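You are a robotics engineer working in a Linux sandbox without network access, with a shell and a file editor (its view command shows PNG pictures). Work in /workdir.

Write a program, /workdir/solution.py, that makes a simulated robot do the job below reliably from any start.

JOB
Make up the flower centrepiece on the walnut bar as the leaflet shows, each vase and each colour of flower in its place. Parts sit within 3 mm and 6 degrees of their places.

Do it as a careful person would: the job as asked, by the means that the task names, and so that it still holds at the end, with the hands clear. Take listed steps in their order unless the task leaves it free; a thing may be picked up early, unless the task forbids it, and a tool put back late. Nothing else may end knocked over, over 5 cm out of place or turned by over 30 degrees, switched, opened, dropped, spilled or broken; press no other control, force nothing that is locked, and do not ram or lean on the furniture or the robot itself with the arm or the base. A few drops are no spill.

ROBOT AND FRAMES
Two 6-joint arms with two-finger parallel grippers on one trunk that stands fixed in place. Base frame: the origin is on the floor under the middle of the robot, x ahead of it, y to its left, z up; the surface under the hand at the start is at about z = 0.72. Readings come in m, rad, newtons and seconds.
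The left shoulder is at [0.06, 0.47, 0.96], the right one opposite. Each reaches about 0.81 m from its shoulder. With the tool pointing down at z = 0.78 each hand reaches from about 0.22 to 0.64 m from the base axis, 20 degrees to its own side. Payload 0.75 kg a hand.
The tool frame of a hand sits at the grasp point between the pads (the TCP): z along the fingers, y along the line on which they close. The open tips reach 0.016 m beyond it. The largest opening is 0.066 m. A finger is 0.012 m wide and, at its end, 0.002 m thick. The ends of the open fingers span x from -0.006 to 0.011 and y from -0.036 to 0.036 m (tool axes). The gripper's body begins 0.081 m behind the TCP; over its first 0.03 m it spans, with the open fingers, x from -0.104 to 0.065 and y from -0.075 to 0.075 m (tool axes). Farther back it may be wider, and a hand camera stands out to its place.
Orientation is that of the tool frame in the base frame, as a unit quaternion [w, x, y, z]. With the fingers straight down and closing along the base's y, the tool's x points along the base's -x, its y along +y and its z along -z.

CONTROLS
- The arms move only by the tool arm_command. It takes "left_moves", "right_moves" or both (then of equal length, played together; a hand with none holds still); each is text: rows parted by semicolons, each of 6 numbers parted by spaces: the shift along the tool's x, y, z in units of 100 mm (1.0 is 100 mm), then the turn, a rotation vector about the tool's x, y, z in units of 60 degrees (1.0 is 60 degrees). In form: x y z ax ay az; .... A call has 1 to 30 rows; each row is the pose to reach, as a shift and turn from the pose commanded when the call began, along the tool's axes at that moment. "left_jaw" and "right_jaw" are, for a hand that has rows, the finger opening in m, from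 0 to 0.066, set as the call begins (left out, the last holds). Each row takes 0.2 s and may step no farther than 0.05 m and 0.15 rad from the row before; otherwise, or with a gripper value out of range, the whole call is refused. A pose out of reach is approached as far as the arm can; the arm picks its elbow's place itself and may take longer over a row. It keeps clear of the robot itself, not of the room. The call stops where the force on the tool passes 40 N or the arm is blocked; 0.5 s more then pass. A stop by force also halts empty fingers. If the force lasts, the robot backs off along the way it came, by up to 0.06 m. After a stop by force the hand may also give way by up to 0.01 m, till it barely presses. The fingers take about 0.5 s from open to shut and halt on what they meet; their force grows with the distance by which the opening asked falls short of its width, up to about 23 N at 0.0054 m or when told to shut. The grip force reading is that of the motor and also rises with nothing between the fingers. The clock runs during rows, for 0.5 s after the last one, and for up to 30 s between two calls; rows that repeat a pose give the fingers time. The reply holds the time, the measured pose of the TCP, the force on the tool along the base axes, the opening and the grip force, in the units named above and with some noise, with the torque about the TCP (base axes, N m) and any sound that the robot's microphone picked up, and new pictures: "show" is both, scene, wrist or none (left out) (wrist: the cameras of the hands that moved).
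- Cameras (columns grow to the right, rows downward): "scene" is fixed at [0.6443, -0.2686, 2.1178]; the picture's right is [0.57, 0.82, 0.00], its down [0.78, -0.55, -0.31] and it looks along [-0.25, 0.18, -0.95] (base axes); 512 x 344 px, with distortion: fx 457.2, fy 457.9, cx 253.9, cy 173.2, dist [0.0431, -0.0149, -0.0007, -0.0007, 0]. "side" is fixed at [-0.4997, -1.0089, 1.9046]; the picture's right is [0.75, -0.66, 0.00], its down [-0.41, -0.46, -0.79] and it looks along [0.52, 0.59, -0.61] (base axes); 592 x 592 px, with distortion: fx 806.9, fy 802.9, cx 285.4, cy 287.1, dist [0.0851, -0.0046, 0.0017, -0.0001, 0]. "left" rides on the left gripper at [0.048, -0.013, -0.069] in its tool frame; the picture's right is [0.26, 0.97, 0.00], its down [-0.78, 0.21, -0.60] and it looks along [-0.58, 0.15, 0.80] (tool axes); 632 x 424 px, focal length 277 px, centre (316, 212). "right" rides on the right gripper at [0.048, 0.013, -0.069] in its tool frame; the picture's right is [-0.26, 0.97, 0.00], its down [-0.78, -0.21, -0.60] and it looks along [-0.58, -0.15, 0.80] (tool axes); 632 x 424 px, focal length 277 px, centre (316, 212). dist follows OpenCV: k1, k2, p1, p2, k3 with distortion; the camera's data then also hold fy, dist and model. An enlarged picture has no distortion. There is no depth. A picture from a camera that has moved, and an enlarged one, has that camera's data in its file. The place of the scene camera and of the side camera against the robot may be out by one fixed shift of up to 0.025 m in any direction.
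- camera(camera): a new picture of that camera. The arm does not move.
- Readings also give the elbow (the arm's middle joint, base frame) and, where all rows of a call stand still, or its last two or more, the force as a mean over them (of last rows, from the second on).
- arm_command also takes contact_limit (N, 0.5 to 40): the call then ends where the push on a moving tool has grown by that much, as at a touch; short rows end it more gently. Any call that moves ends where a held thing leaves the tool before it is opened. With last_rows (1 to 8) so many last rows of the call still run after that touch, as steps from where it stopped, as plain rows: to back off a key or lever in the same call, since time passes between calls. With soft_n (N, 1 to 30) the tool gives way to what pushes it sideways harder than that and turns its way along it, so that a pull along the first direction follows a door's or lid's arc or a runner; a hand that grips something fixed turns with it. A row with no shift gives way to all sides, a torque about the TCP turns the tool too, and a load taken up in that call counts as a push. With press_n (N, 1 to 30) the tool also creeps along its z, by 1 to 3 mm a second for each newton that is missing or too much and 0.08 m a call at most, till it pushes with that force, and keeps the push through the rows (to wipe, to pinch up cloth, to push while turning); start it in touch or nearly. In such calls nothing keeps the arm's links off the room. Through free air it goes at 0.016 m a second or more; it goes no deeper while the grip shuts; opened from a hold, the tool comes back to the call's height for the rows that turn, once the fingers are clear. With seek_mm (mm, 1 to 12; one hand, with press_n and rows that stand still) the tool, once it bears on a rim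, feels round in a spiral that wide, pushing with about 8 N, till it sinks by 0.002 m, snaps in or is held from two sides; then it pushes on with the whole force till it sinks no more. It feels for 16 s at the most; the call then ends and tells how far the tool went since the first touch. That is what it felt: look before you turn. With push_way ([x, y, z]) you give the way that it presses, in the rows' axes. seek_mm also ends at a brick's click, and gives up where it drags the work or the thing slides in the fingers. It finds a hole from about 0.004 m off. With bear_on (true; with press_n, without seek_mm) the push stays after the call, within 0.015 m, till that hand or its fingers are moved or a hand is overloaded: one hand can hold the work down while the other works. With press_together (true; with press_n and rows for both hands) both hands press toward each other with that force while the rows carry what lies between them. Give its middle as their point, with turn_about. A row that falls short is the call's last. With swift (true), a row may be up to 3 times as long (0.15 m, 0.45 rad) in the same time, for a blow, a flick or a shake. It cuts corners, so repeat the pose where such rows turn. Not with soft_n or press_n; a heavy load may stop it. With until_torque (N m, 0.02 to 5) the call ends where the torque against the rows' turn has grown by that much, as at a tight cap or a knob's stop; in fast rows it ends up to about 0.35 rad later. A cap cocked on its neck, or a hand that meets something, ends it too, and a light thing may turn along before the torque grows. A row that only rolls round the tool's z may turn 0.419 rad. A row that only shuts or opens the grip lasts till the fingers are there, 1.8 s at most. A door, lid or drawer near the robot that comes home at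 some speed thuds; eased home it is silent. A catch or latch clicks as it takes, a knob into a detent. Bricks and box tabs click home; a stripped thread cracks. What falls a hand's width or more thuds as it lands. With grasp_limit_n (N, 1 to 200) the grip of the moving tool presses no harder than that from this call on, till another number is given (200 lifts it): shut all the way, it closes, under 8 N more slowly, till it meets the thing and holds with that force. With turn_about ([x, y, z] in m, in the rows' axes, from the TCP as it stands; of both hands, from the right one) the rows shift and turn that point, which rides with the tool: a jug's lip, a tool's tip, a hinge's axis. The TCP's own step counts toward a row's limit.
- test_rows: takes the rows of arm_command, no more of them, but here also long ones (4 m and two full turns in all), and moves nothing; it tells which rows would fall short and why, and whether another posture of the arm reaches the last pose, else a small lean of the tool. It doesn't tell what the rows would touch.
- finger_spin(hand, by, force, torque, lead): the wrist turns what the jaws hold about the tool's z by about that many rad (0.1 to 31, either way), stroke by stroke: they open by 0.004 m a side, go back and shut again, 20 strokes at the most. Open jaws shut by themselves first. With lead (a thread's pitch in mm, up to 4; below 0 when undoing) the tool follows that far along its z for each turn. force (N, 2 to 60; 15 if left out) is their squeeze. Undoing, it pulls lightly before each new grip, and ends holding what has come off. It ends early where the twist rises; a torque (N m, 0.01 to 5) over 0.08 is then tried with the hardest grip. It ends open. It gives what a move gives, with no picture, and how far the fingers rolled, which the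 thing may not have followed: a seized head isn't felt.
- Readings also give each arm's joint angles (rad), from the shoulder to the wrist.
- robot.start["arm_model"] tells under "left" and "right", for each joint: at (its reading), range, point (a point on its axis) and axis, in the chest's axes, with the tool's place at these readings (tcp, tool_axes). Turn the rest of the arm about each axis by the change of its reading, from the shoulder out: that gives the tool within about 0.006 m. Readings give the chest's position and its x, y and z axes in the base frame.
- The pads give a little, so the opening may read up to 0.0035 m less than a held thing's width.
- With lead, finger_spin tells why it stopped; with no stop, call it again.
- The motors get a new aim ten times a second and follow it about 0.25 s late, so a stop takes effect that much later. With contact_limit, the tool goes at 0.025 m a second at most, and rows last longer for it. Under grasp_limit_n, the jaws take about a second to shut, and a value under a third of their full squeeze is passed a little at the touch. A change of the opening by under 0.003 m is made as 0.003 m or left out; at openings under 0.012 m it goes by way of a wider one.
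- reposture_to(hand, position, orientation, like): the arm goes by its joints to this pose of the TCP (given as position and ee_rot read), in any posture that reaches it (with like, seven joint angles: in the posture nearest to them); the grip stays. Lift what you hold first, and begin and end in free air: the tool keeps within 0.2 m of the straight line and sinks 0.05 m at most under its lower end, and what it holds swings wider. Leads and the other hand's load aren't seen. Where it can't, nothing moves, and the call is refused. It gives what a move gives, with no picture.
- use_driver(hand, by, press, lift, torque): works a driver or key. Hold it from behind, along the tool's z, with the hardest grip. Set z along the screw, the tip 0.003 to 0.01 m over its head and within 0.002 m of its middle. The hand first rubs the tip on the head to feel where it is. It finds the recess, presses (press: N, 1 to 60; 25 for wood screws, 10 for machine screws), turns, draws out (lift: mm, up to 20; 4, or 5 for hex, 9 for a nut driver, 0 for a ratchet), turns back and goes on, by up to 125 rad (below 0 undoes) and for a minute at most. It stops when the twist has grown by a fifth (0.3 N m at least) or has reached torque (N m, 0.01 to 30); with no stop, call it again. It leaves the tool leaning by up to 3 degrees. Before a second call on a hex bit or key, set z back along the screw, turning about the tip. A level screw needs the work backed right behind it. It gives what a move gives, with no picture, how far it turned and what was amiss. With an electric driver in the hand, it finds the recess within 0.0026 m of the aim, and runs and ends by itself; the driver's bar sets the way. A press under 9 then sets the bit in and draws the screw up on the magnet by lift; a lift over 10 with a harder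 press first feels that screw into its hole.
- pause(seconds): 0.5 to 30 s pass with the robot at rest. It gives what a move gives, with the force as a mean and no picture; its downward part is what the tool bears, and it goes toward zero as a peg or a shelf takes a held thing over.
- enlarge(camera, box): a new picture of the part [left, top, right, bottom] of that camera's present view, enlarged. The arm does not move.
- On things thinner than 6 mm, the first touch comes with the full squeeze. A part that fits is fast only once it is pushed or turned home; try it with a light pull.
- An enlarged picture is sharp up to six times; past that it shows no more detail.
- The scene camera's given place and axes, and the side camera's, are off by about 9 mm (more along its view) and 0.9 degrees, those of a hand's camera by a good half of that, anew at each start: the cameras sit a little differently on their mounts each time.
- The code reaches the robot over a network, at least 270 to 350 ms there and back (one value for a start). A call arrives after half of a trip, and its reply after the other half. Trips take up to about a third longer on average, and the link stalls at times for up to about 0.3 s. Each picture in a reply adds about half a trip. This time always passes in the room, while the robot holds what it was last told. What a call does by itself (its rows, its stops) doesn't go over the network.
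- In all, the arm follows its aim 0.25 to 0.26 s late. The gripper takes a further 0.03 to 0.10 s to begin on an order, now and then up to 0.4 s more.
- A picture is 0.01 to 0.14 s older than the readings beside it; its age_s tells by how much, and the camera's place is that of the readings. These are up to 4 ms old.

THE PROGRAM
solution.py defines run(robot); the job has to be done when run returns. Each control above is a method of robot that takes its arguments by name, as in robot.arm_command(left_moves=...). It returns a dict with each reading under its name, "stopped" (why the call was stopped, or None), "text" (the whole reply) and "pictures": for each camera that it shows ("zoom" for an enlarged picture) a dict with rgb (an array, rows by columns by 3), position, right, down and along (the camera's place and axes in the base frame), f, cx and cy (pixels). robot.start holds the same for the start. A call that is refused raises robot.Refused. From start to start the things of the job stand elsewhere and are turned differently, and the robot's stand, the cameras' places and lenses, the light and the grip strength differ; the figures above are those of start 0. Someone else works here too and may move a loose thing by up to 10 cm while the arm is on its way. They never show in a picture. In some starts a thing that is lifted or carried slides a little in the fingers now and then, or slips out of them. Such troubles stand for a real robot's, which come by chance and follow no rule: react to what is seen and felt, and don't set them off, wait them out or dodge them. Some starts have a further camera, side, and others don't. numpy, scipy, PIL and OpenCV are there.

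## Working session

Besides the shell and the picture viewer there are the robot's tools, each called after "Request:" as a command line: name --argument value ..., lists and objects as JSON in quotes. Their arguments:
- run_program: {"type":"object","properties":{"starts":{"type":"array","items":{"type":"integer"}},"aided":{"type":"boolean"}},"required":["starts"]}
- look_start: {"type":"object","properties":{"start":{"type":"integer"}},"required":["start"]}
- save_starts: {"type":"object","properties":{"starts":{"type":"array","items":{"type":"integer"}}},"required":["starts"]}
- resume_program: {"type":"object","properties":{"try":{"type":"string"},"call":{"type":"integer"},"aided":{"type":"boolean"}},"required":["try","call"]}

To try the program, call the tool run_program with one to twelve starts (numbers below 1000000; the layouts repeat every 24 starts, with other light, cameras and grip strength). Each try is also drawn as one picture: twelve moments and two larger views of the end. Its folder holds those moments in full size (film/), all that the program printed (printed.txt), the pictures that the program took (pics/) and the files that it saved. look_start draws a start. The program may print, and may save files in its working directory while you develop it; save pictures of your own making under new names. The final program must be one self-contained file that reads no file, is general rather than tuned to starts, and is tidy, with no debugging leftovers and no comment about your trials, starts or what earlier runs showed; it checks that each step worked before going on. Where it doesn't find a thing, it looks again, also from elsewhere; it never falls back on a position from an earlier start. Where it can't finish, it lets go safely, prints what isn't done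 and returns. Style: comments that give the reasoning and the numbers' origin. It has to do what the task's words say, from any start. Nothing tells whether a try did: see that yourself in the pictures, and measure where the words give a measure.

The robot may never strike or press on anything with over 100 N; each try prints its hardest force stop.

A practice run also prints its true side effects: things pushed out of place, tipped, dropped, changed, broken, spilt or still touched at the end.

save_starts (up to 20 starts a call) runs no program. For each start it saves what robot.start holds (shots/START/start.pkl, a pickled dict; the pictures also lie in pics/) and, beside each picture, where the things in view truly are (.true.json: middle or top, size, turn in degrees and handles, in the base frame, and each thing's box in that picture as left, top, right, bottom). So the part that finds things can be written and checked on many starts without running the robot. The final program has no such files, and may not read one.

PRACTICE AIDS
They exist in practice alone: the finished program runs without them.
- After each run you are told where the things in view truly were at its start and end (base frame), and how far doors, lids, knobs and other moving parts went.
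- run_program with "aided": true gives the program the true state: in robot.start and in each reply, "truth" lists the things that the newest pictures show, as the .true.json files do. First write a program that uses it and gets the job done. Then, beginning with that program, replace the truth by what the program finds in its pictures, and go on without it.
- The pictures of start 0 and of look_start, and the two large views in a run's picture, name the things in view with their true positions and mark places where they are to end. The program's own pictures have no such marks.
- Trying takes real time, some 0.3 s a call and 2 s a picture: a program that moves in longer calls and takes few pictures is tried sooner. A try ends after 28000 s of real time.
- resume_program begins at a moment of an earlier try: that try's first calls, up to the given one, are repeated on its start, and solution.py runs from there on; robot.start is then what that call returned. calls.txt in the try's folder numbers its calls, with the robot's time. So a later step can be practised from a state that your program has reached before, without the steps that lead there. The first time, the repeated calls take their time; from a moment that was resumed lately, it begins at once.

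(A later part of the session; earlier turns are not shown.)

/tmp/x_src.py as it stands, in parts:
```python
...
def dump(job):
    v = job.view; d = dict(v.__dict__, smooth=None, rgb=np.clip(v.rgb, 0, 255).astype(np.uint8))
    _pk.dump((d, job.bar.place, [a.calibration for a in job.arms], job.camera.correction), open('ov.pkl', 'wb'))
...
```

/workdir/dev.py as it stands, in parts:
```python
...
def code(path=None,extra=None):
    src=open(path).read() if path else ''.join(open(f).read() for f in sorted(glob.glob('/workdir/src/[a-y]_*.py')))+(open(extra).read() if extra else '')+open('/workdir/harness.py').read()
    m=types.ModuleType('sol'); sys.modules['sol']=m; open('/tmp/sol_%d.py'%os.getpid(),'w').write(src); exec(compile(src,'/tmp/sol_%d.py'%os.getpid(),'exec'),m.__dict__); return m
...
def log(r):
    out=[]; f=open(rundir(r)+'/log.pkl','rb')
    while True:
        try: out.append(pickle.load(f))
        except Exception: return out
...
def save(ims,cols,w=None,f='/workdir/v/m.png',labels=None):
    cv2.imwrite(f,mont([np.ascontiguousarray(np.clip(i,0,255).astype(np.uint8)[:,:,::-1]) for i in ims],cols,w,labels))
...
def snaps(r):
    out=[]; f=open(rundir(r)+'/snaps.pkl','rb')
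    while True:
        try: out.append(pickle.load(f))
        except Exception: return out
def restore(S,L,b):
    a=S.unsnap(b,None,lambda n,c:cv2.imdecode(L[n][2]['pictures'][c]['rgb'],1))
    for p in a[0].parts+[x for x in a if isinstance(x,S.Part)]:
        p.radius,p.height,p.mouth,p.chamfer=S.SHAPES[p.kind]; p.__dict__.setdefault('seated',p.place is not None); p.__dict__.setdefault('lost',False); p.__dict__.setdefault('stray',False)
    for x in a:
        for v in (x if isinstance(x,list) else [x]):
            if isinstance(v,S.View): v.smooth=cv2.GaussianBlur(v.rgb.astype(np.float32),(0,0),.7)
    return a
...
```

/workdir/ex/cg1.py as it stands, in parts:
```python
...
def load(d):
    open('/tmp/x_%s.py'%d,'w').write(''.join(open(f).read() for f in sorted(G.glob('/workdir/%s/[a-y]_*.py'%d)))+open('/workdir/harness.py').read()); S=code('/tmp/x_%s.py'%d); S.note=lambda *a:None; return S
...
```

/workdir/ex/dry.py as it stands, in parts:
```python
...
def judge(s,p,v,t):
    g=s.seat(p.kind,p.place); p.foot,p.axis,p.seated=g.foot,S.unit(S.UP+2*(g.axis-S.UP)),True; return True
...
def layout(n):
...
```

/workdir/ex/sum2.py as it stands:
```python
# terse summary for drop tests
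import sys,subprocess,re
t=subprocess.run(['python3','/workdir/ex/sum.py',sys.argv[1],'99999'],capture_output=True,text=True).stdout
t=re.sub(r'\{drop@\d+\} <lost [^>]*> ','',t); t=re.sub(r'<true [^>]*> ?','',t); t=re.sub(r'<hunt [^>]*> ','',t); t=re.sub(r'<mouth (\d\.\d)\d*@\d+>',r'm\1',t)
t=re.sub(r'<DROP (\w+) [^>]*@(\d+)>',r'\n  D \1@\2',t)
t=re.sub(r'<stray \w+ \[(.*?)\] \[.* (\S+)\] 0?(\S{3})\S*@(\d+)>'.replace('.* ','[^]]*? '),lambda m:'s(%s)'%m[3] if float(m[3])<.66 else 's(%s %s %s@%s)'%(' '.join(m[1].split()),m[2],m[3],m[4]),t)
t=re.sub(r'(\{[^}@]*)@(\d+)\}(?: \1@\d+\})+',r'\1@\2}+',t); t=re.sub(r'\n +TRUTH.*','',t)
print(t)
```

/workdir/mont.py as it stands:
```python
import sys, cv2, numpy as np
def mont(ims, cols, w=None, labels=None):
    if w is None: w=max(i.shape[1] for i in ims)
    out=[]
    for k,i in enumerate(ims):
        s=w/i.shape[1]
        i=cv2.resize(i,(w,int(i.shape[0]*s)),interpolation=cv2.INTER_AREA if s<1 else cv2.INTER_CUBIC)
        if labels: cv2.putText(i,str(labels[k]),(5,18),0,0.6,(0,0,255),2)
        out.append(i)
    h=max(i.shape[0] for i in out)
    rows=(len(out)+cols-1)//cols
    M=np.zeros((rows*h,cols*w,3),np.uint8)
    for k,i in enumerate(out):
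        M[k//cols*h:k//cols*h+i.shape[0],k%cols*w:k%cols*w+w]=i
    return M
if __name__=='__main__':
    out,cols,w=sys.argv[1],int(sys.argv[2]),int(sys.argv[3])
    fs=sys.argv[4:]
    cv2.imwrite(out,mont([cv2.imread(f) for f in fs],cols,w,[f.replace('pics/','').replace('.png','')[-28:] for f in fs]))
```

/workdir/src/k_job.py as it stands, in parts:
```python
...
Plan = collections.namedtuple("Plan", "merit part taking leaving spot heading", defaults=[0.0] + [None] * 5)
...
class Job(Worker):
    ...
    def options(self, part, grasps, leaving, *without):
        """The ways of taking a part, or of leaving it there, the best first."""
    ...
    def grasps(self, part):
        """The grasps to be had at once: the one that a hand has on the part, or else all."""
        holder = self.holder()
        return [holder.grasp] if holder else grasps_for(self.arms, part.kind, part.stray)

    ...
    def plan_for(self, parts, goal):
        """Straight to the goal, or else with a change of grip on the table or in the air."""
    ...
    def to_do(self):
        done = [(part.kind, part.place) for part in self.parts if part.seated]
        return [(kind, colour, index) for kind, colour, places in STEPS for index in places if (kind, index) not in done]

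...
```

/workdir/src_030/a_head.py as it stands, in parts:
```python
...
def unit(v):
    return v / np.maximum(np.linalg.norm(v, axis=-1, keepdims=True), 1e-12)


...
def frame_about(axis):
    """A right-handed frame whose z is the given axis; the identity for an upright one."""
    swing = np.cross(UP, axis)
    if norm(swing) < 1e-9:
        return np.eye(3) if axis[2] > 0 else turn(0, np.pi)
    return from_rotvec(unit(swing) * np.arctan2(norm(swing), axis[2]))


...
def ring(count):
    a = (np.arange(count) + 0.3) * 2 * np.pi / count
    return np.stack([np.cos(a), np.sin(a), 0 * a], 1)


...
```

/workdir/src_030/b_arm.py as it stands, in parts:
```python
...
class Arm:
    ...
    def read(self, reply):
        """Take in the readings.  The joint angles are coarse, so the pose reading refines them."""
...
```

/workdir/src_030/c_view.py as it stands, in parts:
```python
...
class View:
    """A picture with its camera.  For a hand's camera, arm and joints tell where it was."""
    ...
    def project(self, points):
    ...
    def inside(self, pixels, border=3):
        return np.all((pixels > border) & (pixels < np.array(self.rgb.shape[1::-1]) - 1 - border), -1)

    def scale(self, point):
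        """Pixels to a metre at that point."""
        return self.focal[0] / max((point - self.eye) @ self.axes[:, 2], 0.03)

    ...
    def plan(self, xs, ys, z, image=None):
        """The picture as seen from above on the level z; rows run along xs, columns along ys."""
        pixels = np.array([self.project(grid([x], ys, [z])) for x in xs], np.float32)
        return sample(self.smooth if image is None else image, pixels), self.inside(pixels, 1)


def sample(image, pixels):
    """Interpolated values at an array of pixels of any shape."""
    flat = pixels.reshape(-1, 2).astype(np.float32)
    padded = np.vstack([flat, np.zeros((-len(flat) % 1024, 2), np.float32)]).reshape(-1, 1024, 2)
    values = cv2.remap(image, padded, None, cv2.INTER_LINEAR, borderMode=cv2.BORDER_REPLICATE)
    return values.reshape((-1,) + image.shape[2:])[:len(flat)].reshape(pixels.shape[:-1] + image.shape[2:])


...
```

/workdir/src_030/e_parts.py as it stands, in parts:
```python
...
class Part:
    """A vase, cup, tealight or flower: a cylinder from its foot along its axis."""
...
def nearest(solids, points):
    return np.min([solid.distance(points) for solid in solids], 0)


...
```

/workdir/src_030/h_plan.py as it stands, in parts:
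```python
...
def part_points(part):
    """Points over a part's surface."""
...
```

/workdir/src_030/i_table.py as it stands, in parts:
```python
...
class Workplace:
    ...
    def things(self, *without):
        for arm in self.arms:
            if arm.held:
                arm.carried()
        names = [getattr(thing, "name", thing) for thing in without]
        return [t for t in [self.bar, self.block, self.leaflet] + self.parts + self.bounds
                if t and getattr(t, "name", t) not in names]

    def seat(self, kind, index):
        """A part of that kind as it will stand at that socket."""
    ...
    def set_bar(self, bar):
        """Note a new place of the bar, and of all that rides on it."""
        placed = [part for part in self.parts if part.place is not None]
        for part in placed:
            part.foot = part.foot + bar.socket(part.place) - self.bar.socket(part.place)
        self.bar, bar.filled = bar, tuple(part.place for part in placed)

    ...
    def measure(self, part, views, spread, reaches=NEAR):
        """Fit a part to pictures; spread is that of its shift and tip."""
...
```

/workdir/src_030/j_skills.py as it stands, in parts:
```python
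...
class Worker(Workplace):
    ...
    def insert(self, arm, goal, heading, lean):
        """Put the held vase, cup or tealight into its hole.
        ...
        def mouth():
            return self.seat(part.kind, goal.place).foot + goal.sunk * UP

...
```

```bash
cd /workdir && awk -F'[][ ]' '($2>=186 && $2<=243)' runs/030_start80/notes.txt | grep -v " way \|watch\|align" | cut -c1-140 | tail -32; echo; awk -F'[][ ]' '($2>=690 && $2<=740)' runs/030_start80/notes.txt | grep -v " way \|watch\|align" | cut -c1-140 | tail -26
```

```text
[193 516s] locate [ 0.4  1.  -0.2] 0.8571
[196 522s] shut [ 1.9 -0.1  1.2] 0.0252
[197 524s] === plan short None 2 held 0.7819 direct 0.6585 relay 0.0000
[204 547s] measure short [[34, 46], [70, 84]] [ -0.8   0.5  -0.1 -11.6  -0.8] 0.80 0.006
[204 547s] insert short 2 left 0.1100 [-0.61  0.81  1.43 -1.77  0.54  2.05]
[208 553s] measure short [[37, 53], [57, 85]] [-0.9  0.4 -0.8 29.7 11.3] 0.68 0.004
[208 553s] measure short [[20, 53], [53, 84]] [ 0.4  0.2 -0.8 -5.4 -1. ] 0.53 0.005
[208 553s] measure short [[31, 54], [59, 85]] [-0.3 -0.3  0.7  2.2 -1.2] 0.65 0.005
[208 553s] measure short [[34, 54], [60, 84]] [ 0.7 -0.3  0.7 30.9 -2.9] 0.68 0.005
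[209 560s] home [-2.8  0.8  3.4] [ 6.5 -0.6]
[210 564s] slid [ 0.7  0.1 -7.7] [ 7.1 -0.7]
[211 567s] upright [  0.5   0.8 -13.1] [ 0.3 -0.3]
[214 570s] measure short [[41, 52], [36, 57]] [ 0.1 -0.5  0.5 -7.9  7. ] 0.71 0.005
[214 570s] measure short [[34, 52], [45, 78]] [-0.7 -0.2  0.1  3.8 -6.5] 0.61 0.005
[214 570s] measure short [[41, 52], [33, 57]] [-0.1 -0.2  0.5  3.4 -2.7] 0.68 0.005
[214 570s] measure short [[34, 52], [45, 78]] [-0.7 -0.2  0.1  3.8 -6.5] 0.61 0.005
[214 570s] seen [  1.1   0.5 -12.9] [-0.3 -0.2]
[214 570s] inserted short 2 0
[219 582s] measure short [[40, 63], [55, 102]] [  0.3   0.2  -0.6 -10.8  15.1] 0.58 0.006
[219 582s] measure short [[40, 63], [55, 102]] [  0.3   0.2  -0.6 -10.8  15.1] 0.58 0.006
[219 582s] unclear short 2 [ 0.2  0.7 -0.6] [-0.7 -0.8] 0.5758
[227 598s] measure short [[49, 102], [49, 102]] [  0.2   0.1  -0.8 -14.4  24.5] 0.48 0.005
[227 598s] measure short [[50, 102], [50, 102]] [  0.2  -1.   -0.8 -14.   -3.8] 0.49 0.005
[227 598s] unclear short 2 [ 0.7  0.9 -0.8] [-1.3 -1.1] 0.4902
[235 613s] measure short [[42, 70], [34, 70]] [-0.3  0.5 -0.  15.5 10.3] 0.54 0.006
[235 613s] measure short [[40, 70], [40, 70]] [-0.2 -0.6 -0.1  0.4 -2.3] 0.57 0.005
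[235 613s] unclear short 2 [ 0.5 -0.1 -0.1] [-1.5 -0.3] 0.5714
[243 631s] measure short [[44, 102], [47, 102]] [  0.3  -0.1  -0.8 -17.1  25.2] 0.45 0.004
[243 631s] measure short [[50, 102], [47, 102]] [  0.3  -1.1  -0.8 -17.    5.5] 0.48 0.004
[243 631s] unclear short 2 [ 1.1  1.2 -0.8] [-1.8 -1.4] 0.4755
[243 631s] NB gone short 2
[243 631s] SETBACK the short does not sit right

[690 1936s] shut [-1.4 -0.2 -0.1] 0.0025
[691 1938s] === plan flower white 2 held 0.7268 direct 0.2639 relay 0.7268
[700 1967s] measure flower [[43, 50], [21, 95]] [  0.6   0.9   0.  -27.8 -16. ] 0.37 0.005
[700 1967s] measure flower [[40, 48], [46, 92]] [ 0.7 -0.5  0.  16.8 -0.3] 0.61 0.005
[700 1967s] measure flower [[38, 50], [78, 84]] [ -0.3   0.    1.7 -16.2 -26.9] 0.87 0.005
[700 1967s] measure flower [[38, 49], [78, 84]] [ -0.3  -0.1   1.8 -16.7   1.9] 0.87 0.005
[700 1967s] REPLAN
[700 1967s] === plan flower white 2 held 0.7268 direct 0.0698 relay 0.7268
[706 1984s] measure flower [[35, 47], [71, 91]] [ 0.3  0.1 -1.8  3.  -1.6] 0.77 0.005
[706 1984s] measure flower [[44, 50], [87, 96]] [-0.1 -0.3  0.9 -5.1 23.9] 0.90 0.005
[706 1984s] slide along 6.0000
[706 1984s] measure flower [[43, 48], [79, 104]] [ 0.1  0.  -0.  -0.8 -3.1] 0.80 0.005
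[707 1986s] hand over 0.9907 ('left', 0.126, 30) ('right', 0.073, 65) [0. 0. 1.]
[713 1999s] measure flower [[40, 48], [58, 64], [83, 90]] [ 0.3  0.1 -0.   6.   3.3] 0.90 0.003
[717 2006s] shut [-1.5  0.9 -0. ] 0.0396
[719 2011s] === plan flower white 2 held 0.7268 direct 0.6984 relay 0.0000
[725 2028s] measure flower [[76, 81], [102, 115]] [-0.9 -0.5 -0.6 -1.3 10.7] 0.91 0.003
[725 2028s] insert flower 2 left 0 [-0.76  0.71  0.89 -0.05  1.01  0.09]
[729 2033s] measure flower [[78, 82], [100, 114]] [-0.  -0.4 -0.3  1.3 -1. ] 0.91 0.003
[737 2045s] measure flower [[56, 60], [10, 46]] [  0.2   1.    0.7   2.5 -17.5] 0.41 0.006
[737 2045s] measure flower [[64, 66], [38, 48]] [ 0.4 -0.5  0.8 16.2 -1.1] 0.89 0.004
[737 2045s] lowered [-1.4 -4.  61.7] [2.8 8.3]
[738 2049s] SETBACK the stem missed the vase
```

```bash
cd /workdir && cat > ex/mo1.py <<'E'
# the pictures in which the mouth of a fallen part was judged
import sys,re; sys.path.insert(0,'/workdir')
from dev import *
S=code(); S.note=lambda *a:None; ims=[]; lab=[]; out=[]
for d in sorted(sum((glob.glob('/workdir/runs/%s*'%a) for a in sys.argv[1:]),[])):
    r=d.split('/')[-1]; M=re.findall(r'\[(\d+) \d+s\] NB mouth (\S+)',open(d+'/notes.txt').read())
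    if not M: continue
    L=log(r); SN=snaps(r)
    for n,sc in M:
        job,part,views,spread,reaches=restore(S,L,[s for s in SN if s[0]==int(n) and s[1]=='measure'][-1][2])
        part=job.measure(part,views,spread).part; out.append((r[1:3]+r[-3:]+':'+n,float(sc),part,views))
        v=views[-1]; c=v.project(part.top); h=.045*v.scale(part.top)/2*(1+.5*(part.kind=='cup')); g=80/h
        ims.append(cv2.warpAffine(v.rgb,np.array([[g,0,80-g*c[0]],[0,g,80-g*c[1]]]),(160,160),flags=cv2.INTER_CUBIC)); lab.append('%s %.2f'%(r[-2:],float(sc)))
save(ims,11,170,labels=lab); print([o[0] for o in out])
pickle.dump([(n,sc,(p.kind,p.foot,p.axis),[dict(v.__dict__,arm=None) for v in vs]) for n,sc,p,vs in out],open('/tmp/mouth.pkl','wb'))
E
python3 ex/mo1.py 029 030
```

```text
['29t72:118', '29t72:236', '29t72:310', '29t72:406', '29t73:115', '29t73:221', '29t74:125', '29t74:1022', '29t75:120', '29t76:181', '29t77:117', '29t77:219', '29t78:119', '30t80:188', '30t80:288', '30t80:372', '30t80:406', '30t81:115', '30t81:240', '30t82:117', '30t82:221', '30t83:118', '30t83:229', '30t84:117', '30t84:188', '30t84:198', '30t84:470', '30t84:504', '30t84:538', '30t84:575', '30t84:602', '30t85:118', '30t86:138', '30t86:228', '30t87:114']
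```

View /workdir/v/m.png

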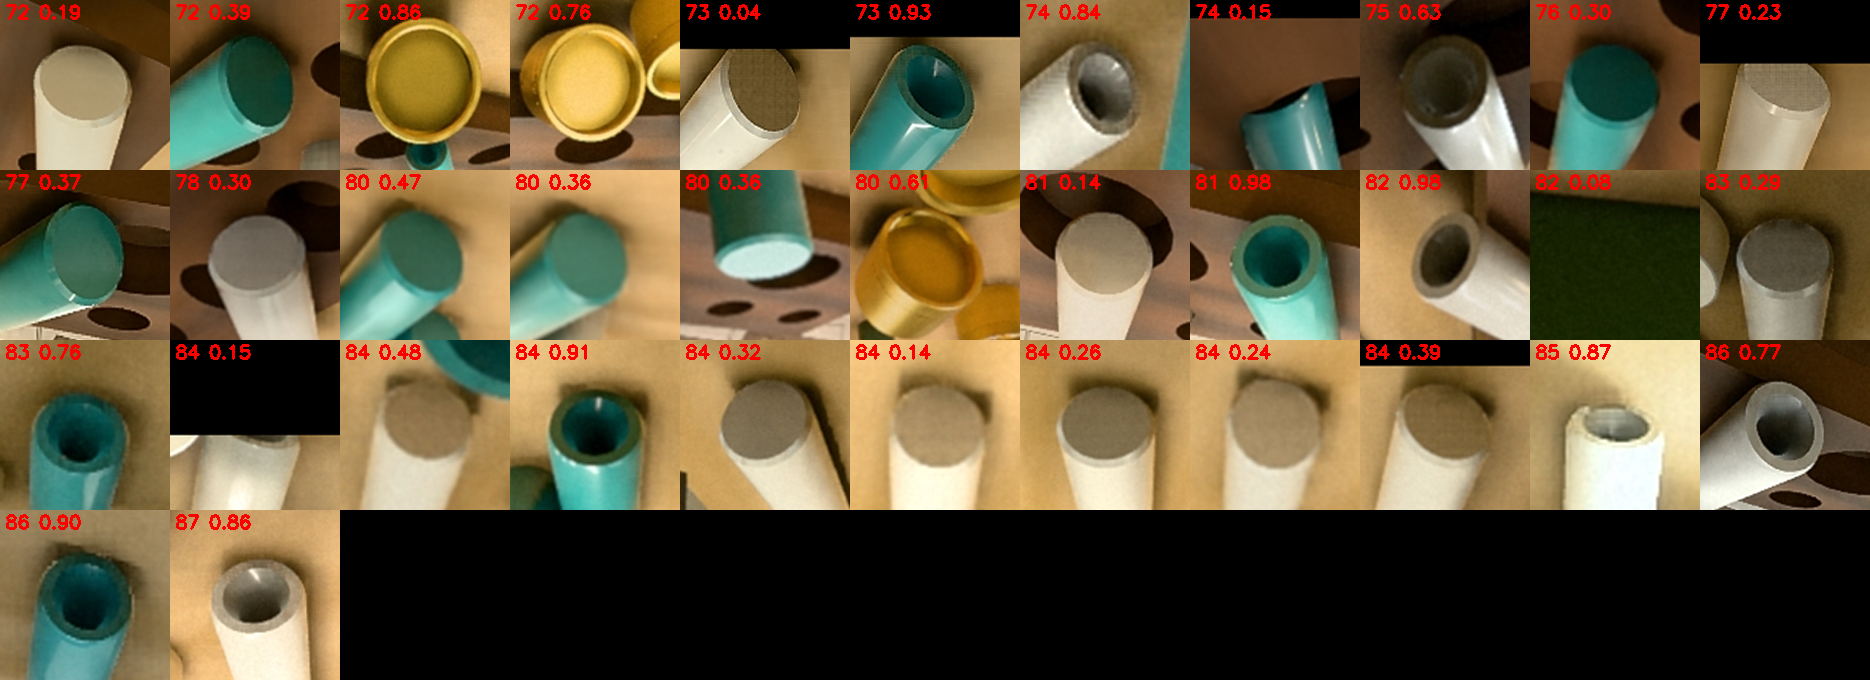

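```bash
cd /workdir
python3 - <<'E'
import pickle,dev,numpy as np
S=dev.code(); o=[]
for n,sc,(k,f,a),vs in pickle.load(open('/tmp/mouth.pkl','rb')):
    v=S.View.__new__(S.View); v.__dict__=vs[-1]; p=S.Part(k,f,a)
    pts=np.vstack([p.top+r*(p.radius-.0028)*S.ring(16)@S.frame_about(a).T for r in (.3,.6,.8,1)]); px=v.project(pts)
    L=np.log(S.sample(v.smooth,px).sum(1)+20); lo,hi=np.percentile(L,[8,92]); o.append('%s %.2f:%.2f%s f%.1f'%(n[3:5],sc,hi-lo,'' if v.inside(px).all() else '!',S.unit(v.eye-p.top)@a))
print(' | '.join(o))
E
cat > ex/mc1.py <<'E'
"""how often a vase that lies among the others can be used"""
import sys,copy; sys.path.insert(0,'/workdir'); sys.path.insert(0,'/workdir/ex')
from dry import *
from dry2 import trial
rng=np.random.default_rng(int(sys.argv[1])); 
for n in map(int,sys.argv[2:]):
    J0=layout(n); out=[]
    for k in range(12):
        J=S.J=copy.copy(J0); J.parts=[copy.copy(p) for p in J0.parts]; kind=('tall','short')[k%2]
        mine=[p for p in J.parts if p.kind==kind]; p=mine[rng.integers(len(mine))]; f0=p.foot
        while True:
            a=rng.uniform(0,7); p.axis=np.array([np.cos(a),np.sin(a),0]); mid=f0+np.r_[rng.normal(size=2)*.05,.013]; p.foot=mid-p.height/2*p.axis
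            if S.nearest(J.things(p),S.part_points(p)).min()>0 and mid[0]>.27: break
        p.stray=True
        # the others of its kind, and the tall ones, are already in place
        steps=[s for s in J.to_do() if s[0] in('tall',kind)]; last=steps[-1]
        for s in steps[:-1]:
            q=[q for q in J.parts if q.kind==s[0] and q.place is None and q is not p][0]; q.place=s[2]; judge(J,q,0,0)
        J.set_bar(J.bar); t=time.time(); J.blame.clear()
        o=J.options(p,J.grasps(p),False); plan=J.plan_for([p],J.seat(kind,last[2])) if o else S.Plan()
        out.append('%s%d/%.1f/%.1f'%(kind[0],len(o),o[0].merit if o else 0,plan.merit)+('' if plan.merit>.1 else '(%.2f %.2f %d gap %d)'%(mid[0],mid[1],np.degrees(a)%360,1000*S.nearest(J.things(p),S.part_points(p)).min())))
    print(n,' '.join(out),flush=True)
E
timeout 560 python3 ex/mc1.py 1 12 9 > /tmp/a.txt 2>&1 & timeout 560 python3 ex/mc1.py 2 7 13 > /tmp/b.txt 2>&1; wait; cat /tmp/a.txt /tmp/b.txt
```

```text
72 0.19:0.16 f0.8 | 72 0.39:0.43 f0.8 | 72 0.86:0.70 f1.0 | 72 0.76:0.53 f0.9 | 73 0.04:0.13! f0.7 | 73 0.93:1.03 f0.6 | 74 0.84:1.46 f0.7 | 74 0.15:1.34 f0.6 | 75 0.63:0.68 f0.9 | 76 0.30:0.31 f0.8 | 77 0.23:0.13! f0.5 | 77 0.37:0.30 f0.8 | 78 0.30:0.19 f0.8 | 80 0.47:0.23 f0.8 | 80 0.36:0.21 f0.8 | 80 0.36:0.29 f0.4 | 80 0.61:0.52 f0.7 | 81 0.14:0.33 f0.9 | 81 0.98:1.32 f0.9 | 82 0.98:1.64 f0.6 | 82 0.08:0.13 f0.3 | 83 0.29:0.36 f0.8 | 83 0.76:1.00 f0.9 | 84 0.15:1.15! f0.3 | 84 0.48:0.25 f0.8 | 84 0.91:1.69 f0.8 | 84 0.32:0.18 f0.8 | 84 0.14:0.22 f0.8 | 84 0.26:0.18 f0.8 | 84 0.24:0.18 f0.9 | 84 0.39:0.23 f0.7 | 85 0.87:0.67 f0.4 | 86 0.77:1.78 f0.8 | 86 0.90:1.05 f0.8 | 87 0.86:1.31 f0.7
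12 t10/0.7/0.8 s23/0.7/0.7 t3/0.3/0.4 s19/0.7/0.5 t10/0.7/0.8 s25/0.7/0.7 t4/0.1/0.2 s23/0.8/0.8 t6/0.6/0.7 s23/0.7/0.7 t16/0.6/0.7 s19/0.7/0.7
9 t8/0.2/0.3 s22/0.7/0.7 t19/0.3/0.4 s17/0.7/0.6 t19/0.7/0.8 s25/0.8/0.7 t15/0.7/0.8 s15/0.7/0.7 t9/0.7/0.8 s27/0.7/0.7 t12/0.7/0.3 s21/0.7/0.6
7 t0/0.0/0.0(0.74 0.29 225 gap 5) s27/0.7/0.6 t0/0.0/0.0(0.76 0.33 138 gap 20) s13/0.6/0.7 t7/0.8/0.9 s19/0.7/0.8 t18/0.7/0.7 s17/0.7/0.8 t3/0.3/0.4 s6/0.7/0.8 t4/0.5/0.6 s22/0.7/0.8
13 t5/0.5/0.6 s21/0.7/0.6 t6/0.6/0.7 s27/0.7/0.8 t16/0.6/0.6 s23/0.7/0.7 t8/0.7/0.8 s22/0.8/0.8 t17/0.5/0.5 s27/0.8/0.8 t15/0.7/0.8 s17/0.8/0.8
```

```bash
cd /workdir && wc -l src/*.py && cat build.py
```

```text
    94 src/a_head.py
   280 src/b_arm.py
   223 src/c_view.py
   110 src/d_things.py
   210 src/e_parts.py
    98 src/f_calib.py
   252 src/g_survey.py
   155 src/h_plan.py
   212 src/i_table.py
   452 src/j_skills.py
   507 src/k_job.py
  2593 total
import glob,sys,re
src=''.join(open(f).read() for f in sorted(glob.glob('/workdir/src/[a-y]_*.py')))
mode=sys.argv[1] if len(sys.argv)>1 else 'dev'
if mode=='final':
    src=''.join(l for l in src.splitlines(True) if not l.rstrip().endswith('#DBG'))
else:
    if len(sys.argv)>2: src+=open(sys.argv[2]).read()
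    src+=open('/workdir/harness.py').read()
compile(src,'solution.py','exec')
open('/workdir/solution.py','w').write(src); print(len(src.splitlines()),'lines')
```

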